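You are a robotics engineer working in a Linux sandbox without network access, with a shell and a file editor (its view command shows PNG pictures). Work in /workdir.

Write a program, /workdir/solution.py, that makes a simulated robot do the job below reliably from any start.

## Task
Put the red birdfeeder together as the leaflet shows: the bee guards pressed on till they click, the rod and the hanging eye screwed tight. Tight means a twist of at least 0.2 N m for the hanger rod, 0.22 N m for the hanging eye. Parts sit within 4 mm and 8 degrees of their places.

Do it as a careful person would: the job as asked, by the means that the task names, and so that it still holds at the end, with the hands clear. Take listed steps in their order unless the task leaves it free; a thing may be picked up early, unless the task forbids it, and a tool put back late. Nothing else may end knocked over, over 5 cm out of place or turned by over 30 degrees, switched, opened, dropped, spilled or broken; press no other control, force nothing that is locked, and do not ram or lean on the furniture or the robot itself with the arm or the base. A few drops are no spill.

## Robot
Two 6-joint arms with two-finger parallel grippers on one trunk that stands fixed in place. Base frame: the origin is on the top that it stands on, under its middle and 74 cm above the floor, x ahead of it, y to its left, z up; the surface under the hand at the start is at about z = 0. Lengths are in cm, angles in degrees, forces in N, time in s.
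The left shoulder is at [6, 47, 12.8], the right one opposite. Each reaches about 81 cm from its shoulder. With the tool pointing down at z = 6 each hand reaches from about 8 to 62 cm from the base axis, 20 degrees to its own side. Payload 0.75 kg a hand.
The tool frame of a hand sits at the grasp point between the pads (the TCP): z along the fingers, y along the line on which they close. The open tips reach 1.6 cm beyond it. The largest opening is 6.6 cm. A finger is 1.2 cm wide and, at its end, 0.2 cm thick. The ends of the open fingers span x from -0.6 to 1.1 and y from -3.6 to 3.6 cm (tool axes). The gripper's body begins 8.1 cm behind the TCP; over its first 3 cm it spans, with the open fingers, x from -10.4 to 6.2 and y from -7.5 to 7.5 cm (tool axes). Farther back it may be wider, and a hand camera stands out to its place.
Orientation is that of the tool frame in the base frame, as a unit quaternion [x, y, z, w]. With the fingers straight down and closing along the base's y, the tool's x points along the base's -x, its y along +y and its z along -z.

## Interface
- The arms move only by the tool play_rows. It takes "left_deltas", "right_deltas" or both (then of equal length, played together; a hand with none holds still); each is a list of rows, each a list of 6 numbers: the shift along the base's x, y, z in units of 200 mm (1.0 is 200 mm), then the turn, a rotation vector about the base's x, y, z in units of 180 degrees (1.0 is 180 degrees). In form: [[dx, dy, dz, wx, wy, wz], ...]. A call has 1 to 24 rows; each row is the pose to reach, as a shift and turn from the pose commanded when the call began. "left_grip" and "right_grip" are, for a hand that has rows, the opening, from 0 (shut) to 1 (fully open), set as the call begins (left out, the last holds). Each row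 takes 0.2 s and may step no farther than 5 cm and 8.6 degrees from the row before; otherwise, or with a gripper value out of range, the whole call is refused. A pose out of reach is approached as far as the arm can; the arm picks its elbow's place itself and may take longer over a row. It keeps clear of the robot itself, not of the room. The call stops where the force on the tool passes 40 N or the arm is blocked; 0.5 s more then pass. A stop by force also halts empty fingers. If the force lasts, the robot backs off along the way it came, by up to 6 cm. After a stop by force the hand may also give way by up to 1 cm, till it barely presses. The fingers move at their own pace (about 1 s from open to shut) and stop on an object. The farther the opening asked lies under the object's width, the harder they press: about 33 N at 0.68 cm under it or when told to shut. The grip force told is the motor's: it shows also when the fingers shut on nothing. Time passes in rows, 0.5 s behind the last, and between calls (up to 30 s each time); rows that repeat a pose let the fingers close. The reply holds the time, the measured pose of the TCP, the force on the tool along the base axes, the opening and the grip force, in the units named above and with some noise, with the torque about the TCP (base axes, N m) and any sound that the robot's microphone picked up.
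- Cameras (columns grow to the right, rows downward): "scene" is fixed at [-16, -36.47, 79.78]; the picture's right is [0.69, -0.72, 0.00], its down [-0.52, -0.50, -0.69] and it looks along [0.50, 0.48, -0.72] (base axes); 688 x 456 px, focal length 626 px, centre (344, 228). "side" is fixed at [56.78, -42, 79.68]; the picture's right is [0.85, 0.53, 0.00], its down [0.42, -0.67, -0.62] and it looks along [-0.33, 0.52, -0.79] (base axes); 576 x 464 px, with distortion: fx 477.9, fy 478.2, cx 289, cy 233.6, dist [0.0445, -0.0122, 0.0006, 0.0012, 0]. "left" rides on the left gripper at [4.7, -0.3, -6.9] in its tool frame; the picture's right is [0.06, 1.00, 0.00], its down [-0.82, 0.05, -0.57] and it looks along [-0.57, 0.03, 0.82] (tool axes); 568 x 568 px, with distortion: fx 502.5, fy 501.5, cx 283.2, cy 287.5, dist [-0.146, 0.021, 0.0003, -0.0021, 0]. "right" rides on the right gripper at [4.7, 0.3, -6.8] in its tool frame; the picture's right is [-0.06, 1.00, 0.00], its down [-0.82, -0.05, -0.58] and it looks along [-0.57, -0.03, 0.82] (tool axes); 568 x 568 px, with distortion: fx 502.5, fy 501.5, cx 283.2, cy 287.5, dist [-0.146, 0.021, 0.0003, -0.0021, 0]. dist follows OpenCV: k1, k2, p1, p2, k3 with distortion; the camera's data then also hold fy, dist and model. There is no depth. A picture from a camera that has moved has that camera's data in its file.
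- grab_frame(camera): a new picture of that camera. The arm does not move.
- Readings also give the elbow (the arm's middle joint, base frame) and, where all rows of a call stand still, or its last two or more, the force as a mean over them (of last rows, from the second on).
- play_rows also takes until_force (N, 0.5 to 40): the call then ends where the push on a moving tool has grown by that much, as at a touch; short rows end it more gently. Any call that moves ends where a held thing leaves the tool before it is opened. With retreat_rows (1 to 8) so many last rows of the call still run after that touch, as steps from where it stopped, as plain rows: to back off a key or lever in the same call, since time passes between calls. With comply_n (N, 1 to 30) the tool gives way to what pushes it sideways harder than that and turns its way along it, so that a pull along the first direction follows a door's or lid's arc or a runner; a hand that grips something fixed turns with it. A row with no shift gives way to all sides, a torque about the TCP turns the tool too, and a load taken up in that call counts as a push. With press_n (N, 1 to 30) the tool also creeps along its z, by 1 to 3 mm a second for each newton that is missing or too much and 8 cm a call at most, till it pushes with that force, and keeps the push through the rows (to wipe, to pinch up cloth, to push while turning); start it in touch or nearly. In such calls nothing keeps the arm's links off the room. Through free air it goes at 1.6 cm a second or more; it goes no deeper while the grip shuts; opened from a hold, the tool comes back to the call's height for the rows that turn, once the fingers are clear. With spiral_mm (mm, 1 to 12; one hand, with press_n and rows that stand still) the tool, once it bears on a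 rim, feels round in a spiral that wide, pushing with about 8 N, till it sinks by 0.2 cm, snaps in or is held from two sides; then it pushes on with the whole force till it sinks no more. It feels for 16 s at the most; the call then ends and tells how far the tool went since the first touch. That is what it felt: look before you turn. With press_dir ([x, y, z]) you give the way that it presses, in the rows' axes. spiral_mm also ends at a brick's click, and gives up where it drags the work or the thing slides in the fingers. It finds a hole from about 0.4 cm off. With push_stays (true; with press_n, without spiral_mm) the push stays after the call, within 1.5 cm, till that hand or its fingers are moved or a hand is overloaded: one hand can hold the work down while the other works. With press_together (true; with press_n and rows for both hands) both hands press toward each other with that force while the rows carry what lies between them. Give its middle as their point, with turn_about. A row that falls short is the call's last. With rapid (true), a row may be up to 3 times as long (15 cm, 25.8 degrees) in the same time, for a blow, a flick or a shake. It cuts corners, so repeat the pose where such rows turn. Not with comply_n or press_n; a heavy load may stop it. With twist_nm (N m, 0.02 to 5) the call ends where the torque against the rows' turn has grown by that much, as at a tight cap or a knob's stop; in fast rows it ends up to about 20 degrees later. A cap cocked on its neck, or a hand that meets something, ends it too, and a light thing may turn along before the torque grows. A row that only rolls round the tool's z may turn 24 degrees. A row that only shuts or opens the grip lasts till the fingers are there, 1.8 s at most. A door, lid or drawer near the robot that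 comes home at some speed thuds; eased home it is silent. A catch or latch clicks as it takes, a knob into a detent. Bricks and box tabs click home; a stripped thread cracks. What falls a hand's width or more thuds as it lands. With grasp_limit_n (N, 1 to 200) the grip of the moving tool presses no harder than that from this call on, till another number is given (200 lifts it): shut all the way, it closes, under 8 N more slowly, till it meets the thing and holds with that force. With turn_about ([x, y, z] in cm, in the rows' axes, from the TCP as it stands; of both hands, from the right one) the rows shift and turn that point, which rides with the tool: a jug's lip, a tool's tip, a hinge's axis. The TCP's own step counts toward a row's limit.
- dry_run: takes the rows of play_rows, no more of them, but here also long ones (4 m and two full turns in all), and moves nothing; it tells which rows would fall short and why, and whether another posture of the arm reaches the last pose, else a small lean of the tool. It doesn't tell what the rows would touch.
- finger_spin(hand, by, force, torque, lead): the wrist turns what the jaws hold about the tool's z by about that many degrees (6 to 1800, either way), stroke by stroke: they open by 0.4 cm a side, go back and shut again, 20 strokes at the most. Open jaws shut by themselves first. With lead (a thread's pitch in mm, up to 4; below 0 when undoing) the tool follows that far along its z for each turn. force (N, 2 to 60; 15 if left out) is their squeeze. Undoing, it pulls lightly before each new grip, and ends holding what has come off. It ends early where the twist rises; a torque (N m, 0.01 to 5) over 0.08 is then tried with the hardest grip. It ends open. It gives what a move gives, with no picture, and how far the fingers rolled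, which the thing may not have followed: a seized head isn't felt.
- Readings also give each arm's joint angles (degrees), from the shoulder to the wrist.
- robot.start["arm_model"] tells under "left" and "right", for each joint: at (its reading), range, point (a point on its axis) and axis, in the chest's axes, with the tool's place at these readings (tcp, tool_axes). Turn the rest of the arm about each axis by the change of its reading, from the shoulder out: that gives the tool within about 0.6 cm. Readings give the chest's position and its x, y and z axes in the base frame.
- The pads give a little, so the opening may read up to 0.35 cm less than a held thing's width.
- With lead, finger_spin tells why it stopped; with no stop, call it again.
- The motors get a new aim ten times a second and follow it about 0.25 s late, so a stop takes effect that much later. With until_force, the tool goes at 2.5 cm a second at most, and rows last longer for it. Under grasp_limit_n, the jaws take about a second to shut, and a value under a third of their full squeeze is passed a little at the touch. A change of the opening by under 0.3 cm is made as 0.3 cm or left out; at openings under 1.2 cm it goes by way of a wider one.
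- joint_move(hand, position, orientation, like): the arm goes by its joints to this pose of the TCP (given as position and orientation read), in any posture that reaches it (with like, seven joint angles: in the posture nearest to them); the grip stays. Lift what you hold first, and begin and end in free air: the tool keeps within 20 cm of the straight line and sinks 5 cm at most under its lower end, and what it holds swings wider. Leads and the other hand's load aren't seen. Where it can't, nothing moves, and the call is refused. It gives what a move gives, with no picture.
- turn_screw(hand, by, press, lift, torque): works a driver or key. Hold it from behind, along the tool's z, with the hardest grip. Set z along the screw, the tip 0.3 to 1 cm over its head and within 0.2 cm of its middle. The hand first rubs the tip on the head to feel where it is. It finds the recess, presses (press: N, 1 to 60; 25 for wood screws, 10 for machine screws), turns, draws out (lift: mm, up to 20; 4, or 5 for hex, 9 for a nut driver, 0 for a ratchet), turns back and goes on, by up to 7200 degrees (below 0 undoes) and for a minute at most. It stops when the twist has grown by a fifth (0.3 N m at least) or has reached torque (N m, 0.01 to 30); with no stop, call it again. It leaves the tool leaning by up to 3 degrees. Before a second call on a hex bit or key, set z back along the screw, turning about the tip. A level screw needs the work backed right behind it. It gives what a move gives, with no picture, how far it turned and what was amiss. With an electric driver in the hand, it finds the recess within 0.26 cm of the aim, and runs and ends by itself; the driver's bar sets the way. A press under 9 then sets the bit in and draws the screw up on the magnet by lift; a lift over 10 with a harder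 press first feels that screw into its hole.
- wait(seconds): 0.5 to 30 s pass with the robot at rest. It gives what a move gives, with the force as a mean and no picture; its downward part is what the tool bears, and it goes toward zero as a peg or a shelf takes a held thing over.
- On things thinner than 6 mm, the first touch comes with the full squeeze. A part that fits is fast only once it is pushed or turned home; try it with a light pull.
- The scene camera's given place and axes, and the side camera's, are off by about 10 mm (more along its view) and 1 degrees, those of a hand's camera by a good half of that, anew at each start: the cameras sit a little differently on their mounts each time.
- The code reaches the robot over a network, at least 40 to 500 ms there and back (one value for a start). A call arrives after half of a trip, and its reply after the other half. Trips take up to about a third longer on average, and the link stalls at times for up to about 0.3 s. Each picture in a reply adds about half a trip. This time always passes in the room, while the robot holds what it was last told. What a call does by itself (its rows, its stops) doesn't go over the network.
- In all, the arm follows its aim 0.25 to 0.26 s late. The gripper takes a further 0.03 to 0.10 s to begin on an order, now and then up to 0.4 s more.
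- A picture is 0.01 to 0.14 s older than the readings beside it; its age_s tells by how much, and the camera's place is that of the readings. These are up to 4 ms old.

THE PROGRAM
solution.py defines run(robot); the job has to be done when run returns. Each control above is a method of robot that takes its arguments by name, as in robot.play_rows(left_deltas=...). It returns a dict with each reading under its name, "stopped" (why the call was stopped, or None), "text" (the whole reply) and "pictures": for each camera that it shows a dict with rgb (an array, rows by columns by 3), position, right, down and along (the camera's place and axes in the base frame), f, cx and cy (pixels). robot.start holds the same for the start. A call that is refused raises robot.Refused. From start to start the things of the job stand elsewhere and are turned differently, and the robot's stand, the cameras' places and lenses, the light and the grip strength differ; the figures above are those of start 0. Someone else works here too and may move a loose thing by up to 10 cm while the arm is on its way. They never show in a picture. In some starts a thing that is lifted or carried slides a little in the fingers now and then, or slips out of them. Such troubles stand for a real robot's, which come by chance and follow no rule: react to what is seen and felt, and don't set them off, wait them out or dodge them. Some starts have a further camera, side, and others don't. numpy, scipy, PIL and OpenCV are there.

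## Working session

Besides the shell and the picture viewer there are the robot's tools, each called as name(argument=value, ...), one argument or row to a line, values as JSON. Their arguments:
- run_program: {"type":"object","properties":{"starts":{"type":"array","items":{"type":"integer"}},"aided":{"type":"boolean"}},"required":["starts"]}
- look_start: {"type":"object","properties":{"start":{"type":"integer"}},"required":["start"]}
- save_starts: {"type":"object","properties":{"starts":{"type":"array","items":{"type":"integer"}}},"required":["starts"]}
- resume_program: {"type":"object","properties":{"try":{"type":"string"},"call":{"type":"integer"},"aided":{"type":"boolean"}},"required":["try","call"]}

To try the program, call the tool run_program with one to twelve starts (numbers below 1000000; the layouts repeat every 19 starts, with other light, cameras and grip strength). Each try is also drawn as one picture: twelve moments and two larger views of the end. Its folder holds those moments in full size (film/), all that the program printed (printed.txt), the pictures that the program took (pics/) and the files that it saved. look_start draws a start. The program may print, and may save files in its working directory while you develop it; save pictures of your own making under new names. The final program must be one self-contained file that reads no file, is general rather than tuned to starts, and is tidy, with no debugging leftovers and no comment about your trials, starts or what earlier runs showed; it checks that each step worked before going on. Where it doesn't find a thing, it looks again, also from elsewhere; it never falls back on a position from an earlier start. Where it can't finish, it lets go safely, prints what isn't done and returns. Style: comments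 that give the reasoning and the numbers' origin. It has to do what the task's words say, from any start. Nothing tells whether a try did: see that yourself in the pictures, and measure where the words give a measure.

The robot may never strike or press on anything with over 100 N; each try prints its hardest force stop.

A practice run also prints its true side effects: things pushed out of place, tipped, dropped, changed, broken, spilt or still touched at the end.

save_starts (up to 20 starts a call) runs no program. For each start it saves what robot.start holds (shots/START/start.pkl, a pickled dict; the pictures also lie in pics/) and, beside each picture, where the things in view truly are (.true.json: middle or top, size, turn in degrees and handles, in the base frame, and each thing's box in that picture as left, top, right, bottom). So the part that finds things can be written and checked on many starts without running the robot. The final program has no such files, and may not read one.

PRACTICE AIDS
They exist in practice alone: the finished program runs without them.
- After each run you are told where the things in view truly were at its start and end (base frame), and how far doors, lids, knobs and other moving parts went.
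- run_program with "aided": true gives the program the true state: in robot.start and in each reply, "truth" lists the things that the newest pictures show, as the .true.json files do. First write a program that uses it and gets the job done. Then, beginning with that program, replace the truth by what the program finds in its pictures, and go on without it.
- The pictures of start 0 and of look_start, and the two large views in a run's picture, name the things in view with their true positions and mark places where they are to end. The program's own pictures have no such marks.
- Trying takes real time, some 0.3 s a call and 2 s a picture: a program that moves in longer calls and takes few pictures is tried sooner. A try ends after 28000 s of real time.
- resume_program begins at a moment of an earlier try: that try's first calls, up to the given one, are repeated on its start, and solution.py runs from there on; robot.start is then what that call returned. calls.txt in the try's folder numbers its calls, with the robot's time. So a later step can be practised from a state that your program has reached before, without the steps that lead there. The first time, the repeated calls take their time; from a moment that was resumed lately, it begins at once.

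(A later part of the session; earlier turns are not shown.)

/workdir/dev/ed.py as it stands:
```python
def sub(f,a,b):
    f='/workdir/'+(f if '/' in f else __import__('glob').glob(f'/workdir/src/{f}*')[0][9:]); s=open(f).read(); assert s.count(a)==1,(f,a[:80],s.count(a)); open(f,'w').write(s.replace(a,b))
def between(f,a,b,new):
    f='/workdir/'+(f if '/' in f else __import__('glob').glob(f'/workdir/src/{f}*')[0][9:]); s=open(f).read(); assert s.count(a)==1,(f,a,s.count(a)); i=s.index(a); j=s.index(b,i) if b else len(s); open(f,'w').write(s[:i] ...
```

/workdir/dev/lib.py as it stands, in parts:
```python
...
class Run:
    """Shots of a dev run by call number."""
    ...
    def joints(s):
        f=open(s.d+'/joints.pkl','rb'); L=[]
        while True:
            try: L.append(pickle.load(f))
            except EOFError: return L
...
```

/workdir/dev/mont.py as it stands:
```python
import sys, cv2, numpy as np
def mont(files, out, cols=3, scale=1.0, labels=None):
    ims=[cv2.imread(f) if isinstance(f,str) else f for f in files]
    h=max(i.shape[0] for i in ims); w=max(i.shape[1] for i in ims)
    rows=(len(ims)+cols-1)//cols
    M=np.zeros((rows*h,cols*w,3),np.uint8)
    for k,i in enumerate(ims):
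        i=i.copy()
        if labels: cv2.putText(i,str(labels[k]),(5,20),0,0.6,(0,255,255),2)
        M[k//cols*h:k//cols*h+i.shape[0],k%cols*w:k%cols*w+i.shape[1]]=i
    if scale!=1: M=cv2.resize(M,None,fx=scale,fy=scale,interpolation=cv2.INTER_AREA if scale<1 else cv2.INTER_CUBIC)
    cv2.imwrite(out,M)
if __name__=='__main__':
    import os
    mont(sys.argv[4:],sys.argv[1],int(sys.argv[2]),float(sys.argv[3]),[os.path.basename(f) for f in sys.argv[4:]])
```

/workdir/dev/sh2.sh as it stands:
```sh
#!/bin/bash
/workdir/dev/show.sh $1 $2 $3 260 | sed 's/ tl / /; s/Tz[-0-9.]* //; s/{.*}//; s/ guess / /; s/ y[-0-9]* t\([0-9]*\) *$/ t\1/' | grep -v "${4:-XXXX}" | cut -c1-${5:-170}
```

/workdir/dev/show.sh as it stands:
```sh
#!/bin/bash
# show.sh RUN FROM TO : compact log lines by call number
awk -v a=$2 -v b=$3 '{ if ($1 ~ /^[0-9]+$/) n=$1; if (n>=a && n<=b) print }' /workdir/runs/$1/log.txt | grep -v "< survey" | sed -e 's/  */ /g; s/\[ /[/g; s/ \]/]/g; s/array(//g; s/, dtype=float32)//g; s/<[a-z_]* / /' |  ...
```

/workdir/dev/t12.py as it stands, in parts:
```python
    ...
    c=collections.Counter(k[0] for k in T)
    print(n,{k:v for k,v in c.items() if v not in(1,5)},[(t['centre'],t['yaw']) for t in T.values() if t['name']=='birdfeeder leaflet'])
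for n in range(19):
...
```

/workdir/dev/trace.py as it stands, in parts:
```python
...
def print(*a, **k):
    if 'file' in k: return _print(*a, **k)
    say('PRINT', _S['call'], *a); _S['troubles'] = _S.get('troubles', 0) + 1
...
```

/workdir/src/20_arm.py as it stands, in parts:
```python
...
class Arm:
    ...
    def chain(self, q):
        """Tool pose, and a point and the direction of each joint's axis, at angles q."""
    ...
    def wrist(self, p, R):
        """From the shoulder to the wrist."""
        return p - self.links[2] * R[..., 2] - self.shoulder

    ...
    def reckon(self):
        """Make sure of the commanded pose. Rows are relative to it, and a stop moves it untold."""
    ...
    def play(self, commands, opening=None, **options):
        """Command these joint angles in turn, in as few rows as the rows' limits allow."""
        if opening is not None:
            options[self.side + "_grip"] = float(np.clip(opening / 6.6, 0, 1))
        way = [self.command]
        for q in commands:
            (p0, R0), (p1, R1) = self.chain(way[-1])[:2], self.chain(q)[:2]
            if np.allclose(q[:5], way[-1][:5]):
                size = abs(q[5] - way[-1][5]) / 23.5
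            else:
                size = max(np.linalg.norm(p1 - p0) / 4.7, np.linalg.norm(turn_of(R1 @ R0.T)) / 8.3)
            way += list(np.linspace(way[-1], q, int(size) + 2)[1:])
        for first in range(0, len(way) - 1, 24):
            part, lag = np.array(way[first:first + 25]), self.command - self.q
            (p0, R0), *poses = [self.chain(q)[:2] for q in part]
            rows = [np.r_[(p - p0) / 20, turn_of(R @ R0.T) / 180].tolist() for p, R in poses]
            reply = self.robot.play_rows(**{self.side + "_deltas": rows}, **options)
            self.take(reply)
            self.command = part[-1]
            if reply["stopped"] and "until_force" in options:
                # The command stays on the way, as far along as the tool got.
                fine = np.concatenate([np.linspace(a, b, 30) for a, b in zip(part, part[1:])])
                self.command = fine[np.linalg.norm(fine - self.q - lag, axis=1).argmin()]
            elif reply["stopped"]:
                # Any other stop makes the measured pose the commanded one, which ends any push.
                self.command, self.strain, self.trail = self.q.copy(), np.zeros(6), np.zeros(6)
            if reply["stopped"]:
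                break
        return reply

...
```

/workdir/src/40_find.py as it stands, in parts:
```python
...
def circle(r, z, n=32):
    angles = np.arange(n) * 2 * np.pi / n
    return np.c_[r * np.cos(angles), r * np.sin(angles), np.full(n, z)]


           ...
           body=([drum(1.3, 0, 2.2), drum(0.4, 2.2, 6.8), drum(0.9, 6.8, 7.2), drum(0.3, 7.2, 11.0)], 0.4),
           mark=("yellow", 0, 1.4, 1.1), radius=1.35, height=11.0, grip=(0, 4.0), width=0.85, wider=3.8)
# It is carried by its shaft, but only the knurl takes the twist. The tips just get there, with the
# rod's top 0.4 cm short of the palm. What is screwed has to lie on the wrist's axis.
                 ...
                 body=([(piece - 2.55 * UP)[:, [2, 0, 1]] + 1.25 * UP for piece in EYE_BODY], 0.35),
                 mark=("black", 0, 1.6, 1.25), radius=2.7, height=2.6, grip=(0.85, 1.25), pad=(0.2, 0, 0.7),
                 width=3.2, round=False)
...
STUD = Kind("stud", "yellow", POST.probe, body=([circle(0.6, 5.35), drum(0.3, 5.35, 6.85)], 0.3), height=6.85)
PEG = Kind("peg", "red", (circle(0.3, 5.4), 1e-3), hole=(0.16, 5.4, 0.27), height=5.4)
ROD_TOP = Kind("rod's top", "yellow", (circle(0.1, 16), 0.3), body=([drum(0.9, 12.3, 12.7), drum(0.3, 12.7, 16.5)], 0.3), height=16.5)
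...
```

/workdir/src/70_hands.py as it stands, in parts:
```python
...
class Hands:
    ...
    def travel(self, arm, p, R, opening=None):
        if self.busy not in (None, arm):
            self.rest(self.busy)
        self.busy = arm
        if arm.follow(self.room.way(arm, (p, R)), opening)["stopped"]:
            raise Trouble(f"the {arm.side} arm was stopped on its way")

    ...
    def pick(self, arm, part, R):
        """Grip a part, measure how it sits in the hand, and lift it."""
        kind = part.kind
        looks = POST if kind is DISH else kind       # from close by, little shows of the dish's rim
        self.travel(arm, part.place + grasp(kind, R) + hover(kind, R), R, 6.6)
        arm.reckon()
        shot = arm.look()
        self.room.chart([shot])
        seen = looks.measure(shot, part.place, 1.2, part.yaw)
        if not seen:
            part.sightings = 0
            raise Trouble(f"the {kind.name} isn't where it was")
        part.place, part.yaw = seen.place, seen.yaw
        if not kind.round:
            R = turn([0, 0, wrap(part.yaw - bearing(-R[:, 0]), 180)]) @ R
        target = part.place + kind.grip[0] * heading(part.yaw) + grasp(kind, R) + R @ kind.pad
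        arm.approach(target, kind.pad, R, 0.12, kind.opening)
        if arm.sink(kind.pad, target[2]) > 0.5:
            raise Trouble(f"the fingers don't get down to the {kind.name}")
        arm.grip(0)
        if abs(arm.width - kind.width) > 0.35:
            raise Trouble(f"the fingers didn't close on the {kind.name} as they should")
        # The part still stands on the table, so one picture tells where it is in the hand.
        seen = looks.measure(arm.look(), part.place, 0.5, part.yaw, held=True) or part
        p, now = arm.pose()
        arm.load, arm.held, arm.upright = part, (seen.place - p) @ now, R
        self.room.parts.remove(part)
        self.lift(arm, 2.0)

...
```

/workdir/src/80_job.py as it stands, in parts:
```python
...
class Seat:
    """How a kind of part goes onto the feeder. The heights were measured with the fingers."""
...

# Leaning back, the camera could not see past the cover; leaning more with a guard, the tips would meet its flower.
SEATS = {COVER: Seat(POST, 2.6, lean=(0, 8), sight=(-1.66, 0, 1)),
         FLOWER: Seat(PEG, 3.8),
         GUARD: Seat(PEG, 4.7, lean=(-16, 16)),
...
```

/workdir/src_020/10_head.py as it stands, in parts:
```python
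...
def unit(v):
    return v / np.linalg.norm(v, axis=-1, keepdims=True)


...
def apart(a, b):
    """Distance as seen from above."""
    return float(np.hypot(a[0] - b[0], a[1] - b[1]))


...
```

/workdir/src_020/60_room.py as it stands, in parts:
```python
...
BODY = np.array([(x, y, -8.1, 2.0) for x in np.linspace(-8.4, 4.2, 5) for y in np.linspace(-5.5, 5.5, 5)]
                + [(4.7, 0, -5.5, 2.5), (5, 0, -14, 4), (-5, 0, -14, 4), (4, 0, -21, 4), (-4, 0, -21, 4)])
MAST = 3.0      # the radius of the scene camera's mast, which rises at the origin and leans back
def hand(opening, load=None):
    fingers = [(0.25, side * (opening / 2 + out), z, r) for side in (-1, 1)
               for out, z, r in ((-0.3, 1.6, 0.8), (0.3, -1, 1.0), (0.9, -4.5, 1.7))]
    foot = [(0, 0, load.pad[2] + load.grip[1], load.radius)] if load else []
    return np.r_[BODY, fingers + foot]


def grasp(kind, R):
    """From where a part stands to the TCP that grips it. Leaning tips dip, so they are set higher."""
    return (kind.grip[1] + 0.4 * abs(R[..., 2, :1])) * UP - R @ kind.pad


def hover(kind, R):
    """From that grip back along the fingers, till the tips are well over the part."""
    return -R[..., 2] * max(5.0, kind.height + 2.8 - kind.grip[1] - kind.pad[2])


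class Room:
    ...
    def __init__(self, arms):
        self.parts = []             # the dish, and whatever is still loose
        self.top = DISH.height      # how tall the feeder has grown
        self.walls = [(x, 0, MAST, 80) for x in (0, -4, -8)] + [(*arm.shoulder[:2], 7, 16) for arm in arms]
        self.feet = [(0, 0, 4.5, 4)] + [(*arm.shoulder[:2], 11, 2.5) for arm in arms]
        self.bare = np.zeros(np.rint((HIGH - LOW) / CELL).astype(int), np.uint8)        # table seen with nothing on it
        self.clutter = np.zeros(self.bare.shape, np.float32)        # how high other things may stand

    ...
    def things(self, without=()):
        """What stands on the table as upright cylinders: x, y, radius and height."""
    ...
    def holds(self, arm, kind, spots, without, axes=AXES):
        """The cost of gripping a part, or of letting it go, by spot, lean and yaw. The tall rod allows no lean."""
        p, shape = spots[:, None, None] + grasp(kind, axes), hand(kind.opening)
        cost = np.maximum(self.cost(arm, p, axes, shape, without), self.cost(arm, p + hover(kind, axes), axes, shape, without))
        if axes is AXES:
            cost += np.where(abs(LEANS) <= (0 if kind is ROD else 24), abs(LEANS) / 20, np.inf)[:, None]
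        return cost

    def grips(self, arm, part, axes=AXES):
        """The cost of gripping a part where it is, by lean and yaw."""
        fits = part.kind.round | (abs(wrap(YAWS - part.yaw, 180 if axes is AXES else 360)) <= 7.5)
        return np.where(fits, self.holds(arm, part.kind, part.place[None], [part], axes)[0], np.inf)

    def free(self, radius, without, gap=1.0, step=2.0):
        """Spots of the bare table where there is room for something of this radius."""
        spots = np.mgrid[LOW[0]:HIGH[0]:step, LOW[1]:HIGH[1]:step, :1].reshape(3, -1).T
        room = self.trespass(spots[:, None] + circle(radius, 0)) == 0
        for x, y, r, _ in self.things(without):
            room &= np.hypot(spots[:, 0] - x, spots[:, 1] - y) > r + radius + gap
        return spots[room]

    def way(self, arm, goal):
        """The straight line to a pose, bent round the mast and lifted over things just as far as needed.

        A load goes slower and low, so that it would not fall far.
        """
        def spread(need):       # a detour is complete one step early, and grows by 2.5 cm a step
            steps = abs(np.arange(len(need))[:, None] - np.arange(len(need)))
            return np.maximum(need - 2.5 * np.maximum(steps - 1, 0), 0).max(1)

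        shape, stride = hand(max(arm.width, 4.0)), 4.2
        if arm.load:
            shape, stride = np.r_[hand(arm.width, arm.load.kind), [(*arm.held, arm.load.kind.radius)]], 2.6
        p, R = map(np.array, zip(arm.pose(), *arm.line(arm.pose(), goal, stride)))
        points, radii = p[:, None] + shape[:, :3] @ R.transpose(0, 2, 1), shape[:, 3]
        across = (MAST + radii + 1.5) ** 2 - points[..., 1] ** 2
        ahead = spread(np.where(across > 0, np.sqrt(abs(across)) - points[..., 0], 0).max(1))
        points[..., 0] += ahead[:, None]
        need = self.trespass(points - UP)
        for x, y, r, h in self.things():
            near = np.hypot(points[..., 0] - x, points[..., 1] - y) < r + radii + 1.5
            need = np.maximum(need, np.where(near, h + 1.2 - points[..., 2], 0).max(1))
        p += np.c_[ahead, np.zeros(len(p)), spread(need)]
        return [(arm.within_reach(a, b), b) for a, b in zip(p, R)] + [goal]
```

```bash
cd /workdir/dev && ./sh2.sh 023_start46 300 304 XXX 200; OMP_NUM_THREADS=1 python3 - <<'E'
from lib import *
r=Run('023_start46')
for j in r.joints():
    if j['call']==301:
        a=r.A[j['side']]
        for q in list(j['rows'][-6:])+[j['q1']]: p,R=a.chain(q)[:2]; print(q,p,np.linalg.norm(a.wrist(p,R)))
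        print(a.limits.T,a.links)
M=[]
for n in range(41,53):
    r=Run(f'023_start{n}')
    M.append(max(np.linalg.norm(r.A[j['side']].wrist(*r.A[j['side']].chain(q)[:2])) for j in r.joints() for q in j['rows']))
print(np.array(M))
E
```

```text
 300 466 l travel [35.58 44.24 24.92] [-9.8 1.1] y-5 F [0.3 -0.3 -2.2] w6.59 
 301 470 r travel [53.85 -15.21 10.37] [-0.1 -3.3] y-43 F [-1.8 -0.9 0.] w6.56 right hand out of reach, approached as far as the arm can: row 11 (row 11: the arm is stretched; short by 1.1 cm and 1.0 
 MEAS 303 pick bee guard [52.45 -13.3 -0.] -> [-0.28 -0.12] body:0.95 hole:0.80,0.99 probe:2.86 T[52.7 -13.3 0.] t0
 304 473 r approach [52.35 -13.74 3.09] [0.3 0.4] y-45 F [6. 4.1 -0.6] w3.55 
[24.83 21.72 74.37  6.22 85.09 49.23] [ 46.91 -25.72  15.44] 51.61507537794133
[27.33 27.67 68.17  5.84 84.41 56.87] [ 48.58 -22.74  13.69] 53.25453448821329
[29.62 34.31 60.28  5.5  85.04 64.35] [ 50.16 -19.73  11.95] 55.118135497459946
[31.72 41.89 45.92  5.   91.11 71.7 ] [ 51.72 -16.72  12.42] 57.8319231290823
[33.64 53.09 28.27  4.37 97.03 78.74] [ 53.27 -13.76  10.67] 59.92115726581659
[33.64 51.4  34.6   4.37 92.02 78.72] [ 53.27 -13.75   9.06] 59.33342773338166
[ 32.8  59.7  16.    1.8 106.2  75. ] [ 53.86 -15.47  10.27] 60.53808257870976
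[[-175. -104.    2. -175. -105. -175.]
 [ 175.   70.  178.  175.  126.  175.]] [30.59 30.   19.97]
[59.9  59.86 59.68 59.39 59.31 59.92 59.19 59.24 59.47 59.86 59.4  59.74]
```

```bash
cd /workdir
rm -rf src_023; cp -r src src_023; cd dev && python3 - <<'E'
from ed import *
# rows that fall short
sub('20','''            self.command = part[-1]
            if reply["stopped"] and "until_force" in options:
''','''            self.command = part[-1]
            if "out of reach" in reply["text"]:
                # A row that falls short ends the call, and the command stays where the arm could get to.
                self.command, reply["stopped"] = self.q + lag, "out of reach"
            elif reply["stopped"] and "until_force" in options:
''')
# the robot's body
sub('60','''+ [(4.7, 0, -5.5, 2.5), (5''','''+ [(4.7, 0, -5.5, 1.5), (5''')
sub('60','''((-0.3, 1.6, 0.8), (0.3, -1, 1.0)''','''((0.3, 1.6, 0.6), (0.3, -1, 1.0)''')
sub('60','''        self.walls = [(x, 0, MAST, 80) for x in (0, -4, -8)] + [(*arm.shoulder[:2], 7, 16) for arm in arms]
        self.feet = [(0, 0, 4.5, 4)] + [(*arm.shoulder[:2], 11, 2.5) for arm in arms]
''','''        self.tried = []             # the arm, place and axes of each grip so far
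        # The robot's own body, with the margin that it keeps from it as found by dry runs:
        # the walls are to be gone round, the feet may be passed over.
        self.walls = [(x, 0, MAST, 80) for x in (0, -4, -8)]
        self.walls += [(*arm.shoulder[:2], r, h) for arm in arms for r, h in ((12.5, 10), (7, 16))]
        self.feet = [(0, 0, 5.4, 4)]
''')
sub('60','''        return np.where(fits, self.holds(arm, part.kind, part.place[None], [part], axes)[0], np.inf)
''','''        cost = np.where(fits, self.holds(arm, part.kind, part.place[None], [part], axes)[0], np.inf)
        for other, place, R in self.tried:      # where a grip has failed, one that differs by over 25 degrees is better
            if other is arm and apart(place, part.place) < 1:
                cost += 1.0 * ((axes * R).sum((-1, -2)) > 1 + 2 * np.cos(np.radians(25)))
        return cost
''')
sub('60','''        for x, y, r, _ in self.things(without):
            room &=''','''        for x, y, r, _ in self.things(without) + self.walls:
            room &=''')
sub('60','''        """The straight line to a pose, bent round the mast and lifted over things just as far as needed.
''','''        """The straight line to a pose, bent round the robot's body and lifted over things just as far as needed.
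''')
sub('60','''        points, radii = p[:, None]''','''        outward = (p - arm.shoulder) * [1, 1, 0]        # from 21 cm on, the hand may turn as it likes
        p += unit(outward) * np.maximum(21 - np.linalg.norm(outward, axis=1, keepdims=True), 0)
        points, radii = p[:, None]''')
sub('70','''        self.travel(arm, part.place + grasp(kind, R) + hover(kind, R), R, 6.6)
        arm.reckon()
''','''        self.room.tried.append((arm, part.place, R))
        self.travel(arm, part.place + grasp(kind, R) + hover(kind, R), R, 6.6)
        arm.reckon()
''')
# grips and seats
sub('40','grip=(0, 4.0), width=0.85, wider=3.8)','grip=(0, 3.4), width=0.72, wider=3.9)')
sub('40','''# It is carried by its shaft, but only''','''# It is carried by its shaft, so low that the collar clears the fingers, but only''')
sub('40','pad=(0.2, 0, 0.7)','pad=(0.35, 0, 0.7)')
sub('40','(circle(0.3, 5.4), 1e-3), hole=(0.16, 5.4, 0.27), height=5.4)','(circle(0.3, 5.55), 1e-3), hole=(0.16, 5.55, 0.27), height=5.55)')
sub('80','FLOWER: Seat(PEG, 3.8),','FLOWER: Seat(PEG, 3.8, lean=(-16, 16)),')
sub('80','''# Leaning back, the camera could not see past the cover; leaning more with a guard, the tips would meet its flower.
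''','''# Leaning back, the camera could not see past the cover. Leaning by over 16 degrees, it sees a peg
# so slantwise that 2 mm of doubt in height are more than a flower's or guard's bore forgives.
''')
E
grep -n "It is carried" -A3 ../src/40_find.py; cd ..; (OMP_NUM_THREADS=1 timeout 560 python3 dev/mock.py 0 1 2 3 4 5 6 7 8 9 > /tmp/m1.txt 2>&1 & OMP_NUM_THREADS=1 timeout 560 python3 dev/mock.py 10 11 12 13 14 15 16 17 18 > /tmp/m2.txt 2>&1; wait); cat /tmp/m1.txt /tmp/m2.txt | sed "s/birdfeeder //; s/'//g" | cut -c1-230
```

```text
200:# It is carried by its shaft, so low that the collar clears the fingers, but only the knurl takes the twist. The tips just get there, with the
201-# rod's top 0.4 cm short of the palm. What is screwed has to lie on the wrist's axis.
202-KNURL = replace(ROD, grip=(0, 2.1), pad=(0, 0, 1.2), width=2.55, wider=2.2)
203-MOAT = Kind("moat", "green", (circle(2.1, 2.4), 0.6), hole=(0.36, 2.6, 0.58),
0 19 (1.1, leaflet, eye) (6.8, bee guard) q5 42 2159 36s Lco Lfl+16 Lfl Rfl+16>(32,2) Lfl Rfl>(28,0) Lfl Rfl+8>(32,2) Lfl Lbe+16 Lbe+16 Lbe Lbe Rbe>(28,0) Lbe Lro Lmo Ley-32>(38,6) Ley
1 19 (3.4, juicing bowl, flower) (1.1, bee guard) q5 20 2124 12s Rdi>(38,-10) Lco>(18,12) Rco+8 Rfl Rfl Rfl Rfl Rfl Rbe Rbe-8 Rbe Rbe Rbe Lro>(22,0) Rro Lmo>(26,0) Rmo Rey-32>(50,-28) Rey
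2 18 (1.8, leaflet, bee guard) (4.1, flower) q5 36 2019 20s Lco Lfl+8 Lfl+8 Lfl Lfl Rfl+24>(32,2) Lfl Lbe+16 Lbe+8 Lbe Lbe Rbe>(22,-2) Lbe Lro Lmo Ley>(40,30) Ley-32>(40,30) Ley
3 17 (4.3, juicing bowl, bee guard) (1.4, flower) q5 2 2056 8s Rdi>(33,-6) Lco+8 Lfl+16 Rfl Rfl Rfl Rfl Rbe Rbe Rbe Rbe Rbe-16 Lro>(20,0) Rro Lmo+24 Rey-32>(18,-6) Rey
4 17 (1.5, leaflet, moat) (2.3, flower) q5 19 1975 14s Lco Rfl+8 Rfl Rfl+16 Rfl+16 Lfl Rbe-8 Rbe Rbe+16 Rbe+16 Rbe>(18,-2) Lbe Lro Lmo Ley+8>(46,10) Ley-32>(44,12) Ley
5 16 (-0.2, juicing bowl, eye) (3.8, bee guard) q5 28 1913 12s Lco Rfl+16 Lfl+16 Lfl+8 Lfl Lfl Rbe+16 Lbe+8 Lbe Lbe Rbe>(28,0) Lbe Lro Lmo Rey-32>(26,0) Ley
6 18 (0.6, leaflet, eye) (2.2, bee guard) q5 26 2249 13s Ldi+8>(35,7) Lco Rfl Rfl+16 Rfl+16 Lfl+16 Rfl>(22,-2) Lfl Rbe+8 Rbe+16 Rbe+16 Lbe+8 Lbe Lro Lmo Rey+24>(18,-10) Rey-32>(16,-4) Ley
7 15 (2.9, juicing bowl, bee guard) (2.9, flower) q5 22 1910 5s Lco Rfl Rfl Rfl+16 Rfl-16 Lfl+8 Rbe Rbe+8 Rbe+16 Rbe-16 Lbe Lro Lmo Rey-32>(18,-4) Ley
8 22 (1.9, juicing bowl, flower) (1.0, flower) q5 29 2437 45s Lco Lfl+16 Lfl Lfl Rfl>(16,-4) Lfl Rfl>(28,0) Lfl Lbe+8 Rbe>(28,0) Lbe Rbe>(28,0) Lbe Rbe>(28,0) Lbe Lbe-24>(12,2) Lbe Lro Lmo Ley>(46,14) Ley-32>(46,14) Ley
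9 15 (1.3, leaflet, flower) (1.3, eye) q5 30 1955 4s Lco Rfl+16 Rfl+8 Lfl Lfl Lfl Rbe+8 Rbe+8 Rbe+16 Lbe+16 Lbe Lro Lmo Rey-32>(12,-4) Ley
10 16 (1.2, leaflet, bee guard) (1.6, flower) q5 27 2035 11s Lco Rfl Rfl+16 Lfl Lfl Lfl Rbe+8 Rbe+16 Rbe+16 Lbe+16 Lbe Lro Lmo Rey>(18,-10) Rey-32>(14,-4) Ley
11 16 (3.5, juicing bowl, bee guard) (3.8, bee guard) q5 17 1874 5s Ldi>(32,5) Lco Rfl Rfl Rfl+8 Rfl+16 Lfl Rbe Rbe Rbe+16 Lbe+8 Lbe Lro Lmo Rey-32>(18,-4) Ley
12 15 (1.4, leaflet, flower) (1.0, bee guard) q5 23 2003 7s Lco Rfl-16 Rfl+8 Rfl-16 Lfl Lfl Rbe+8 Rbe+8 Rbe-16 Lbe+8 Lbe Lro Lmo Rey-32>(22,-2) Ley
13 16 (15.7, blue square cover, eye) (1.3, eye) q5 32 1868 9s Rdi>(26,2) Lco Rfl Rfl Rfl Rfl Rfl+8 Rbe Rbe Rbe Rbe+16 Rbe+8 Lro Lmo+8 Rey-32>(12,-6) Ley
14 17 (4.1, foam sieve, bee guard) (2.7, eye) q5 24 1964 23s Lco Lfl+16 Lfl+8 Lfl Lfl Lfl Lbe+8 Lbe Lbe Rbe>(22,-2) Lbe Rbe>(28,0) Lbe Lro Lmo Rey-32>(32,2) Ley
15 15 (3.8, foam sieve, bee guard) (4.0, flower) q5 28 1848 6s Lco Rfl+8 Rfl+16 Rfl+16 Lfl Lfl Rbe Rbe+16 Rbe+16 Lbe+8 Lbe+16 Lro Lmo Rey-32>(42,10) Ley
16 17 (9.0, red round cover, moat) (2.9, eye) q5 27 1995 12s Ldi>(32,5) Lco Rfl-16 Rfl Rfl+16 Lfl+8 Lfl Rbe Rbe Rbe+16 Rbe+16 Rbe-16 Lro Lmo Rey>(16,-12) Rey-32>(20,-4) Ley
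17 19 (3.8, foam sieve, flower) (4.5, bee guard) q5 36 2178 48s Lco Lfl+16 Lfl Lfl Rfl>(24,-2) Lfl Rfl>(28,0) Lfl Lbe+16 Lbe Lbe Rbe+8>(32,2) Lbe Rbe>(28,0) Lbe Lro Lmo Ley-32>(42,8) Ley
18 16 (5.5, foam sieve, bee guard) (1.5, flower) q5 33 2004 18s Lco Rfl+16 Lfl+16 Lfl Lfl Lfl Rbe+16 Rbe+16 Lbe Lbe Rbe>(16,-4) Lbe Lro Lmo Rey-32>(42,10) Ley
```

```bash
cd /workdir && ls && cat build.sh && wc -l src/*
```

```text
__pycache__
build.sh
dev
pics
runs
shots
solution.py
src
src_020
src_023
start0
#!/bin/bash
# ./build.sh            -> final program
# ./build.sh dev [STOP] -> with logging (stop before step STOP)
# ./build.sh resume RUNDIR STEP [STOP] -> with logging, resuming at a step's saved state (prints the call to resume from)
cd /workdir
if [ -z "$1" ]; then cat src/*.py | grep -v DBG > solution.py
else cat src/*.py dev/trace.py > solution.py
  if [ "$1" = dev ] && [ -n "$2" ]; then echo "STOP = $2" >> solution.py; fi
  if [ "$1" = resume ]; then python3 - "$2" "$3" "$4" >> solution.py <<'P'
import sys,glob,base64,zlib
d,step,stop=sys.argv[1:]
f=glob.glob(f'runs/{d}/state_{int(step):02d}_*.z')[0]; call=int(f[:-2].split('_')[-1])
print('RESUME = (%d, %d, %r, %r)'%(int(step),call,base64.b64encode(open(f,'rb').read()),base64.b64encode(zlib.compress(open(f'runs/{d}/start.pkl','rb').read()))))
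if stop: print('STOP =',stop)
print('resume from call',call,file=sys.stderr)
P
  fi
fi
[ -n "$1" ] && echo "$EXTRA" >> solution.py
python3 -m py_compile solution.py
   62 src/10_head.py
  325 src/20_arm.py
   73 src/30_shot.py
  220 src/40_find.py
   81 src/50_calibrate.py
  149 src/60_room.py
  232 src/70_hands.py
  404 src/80_job.py
 1546 total
```

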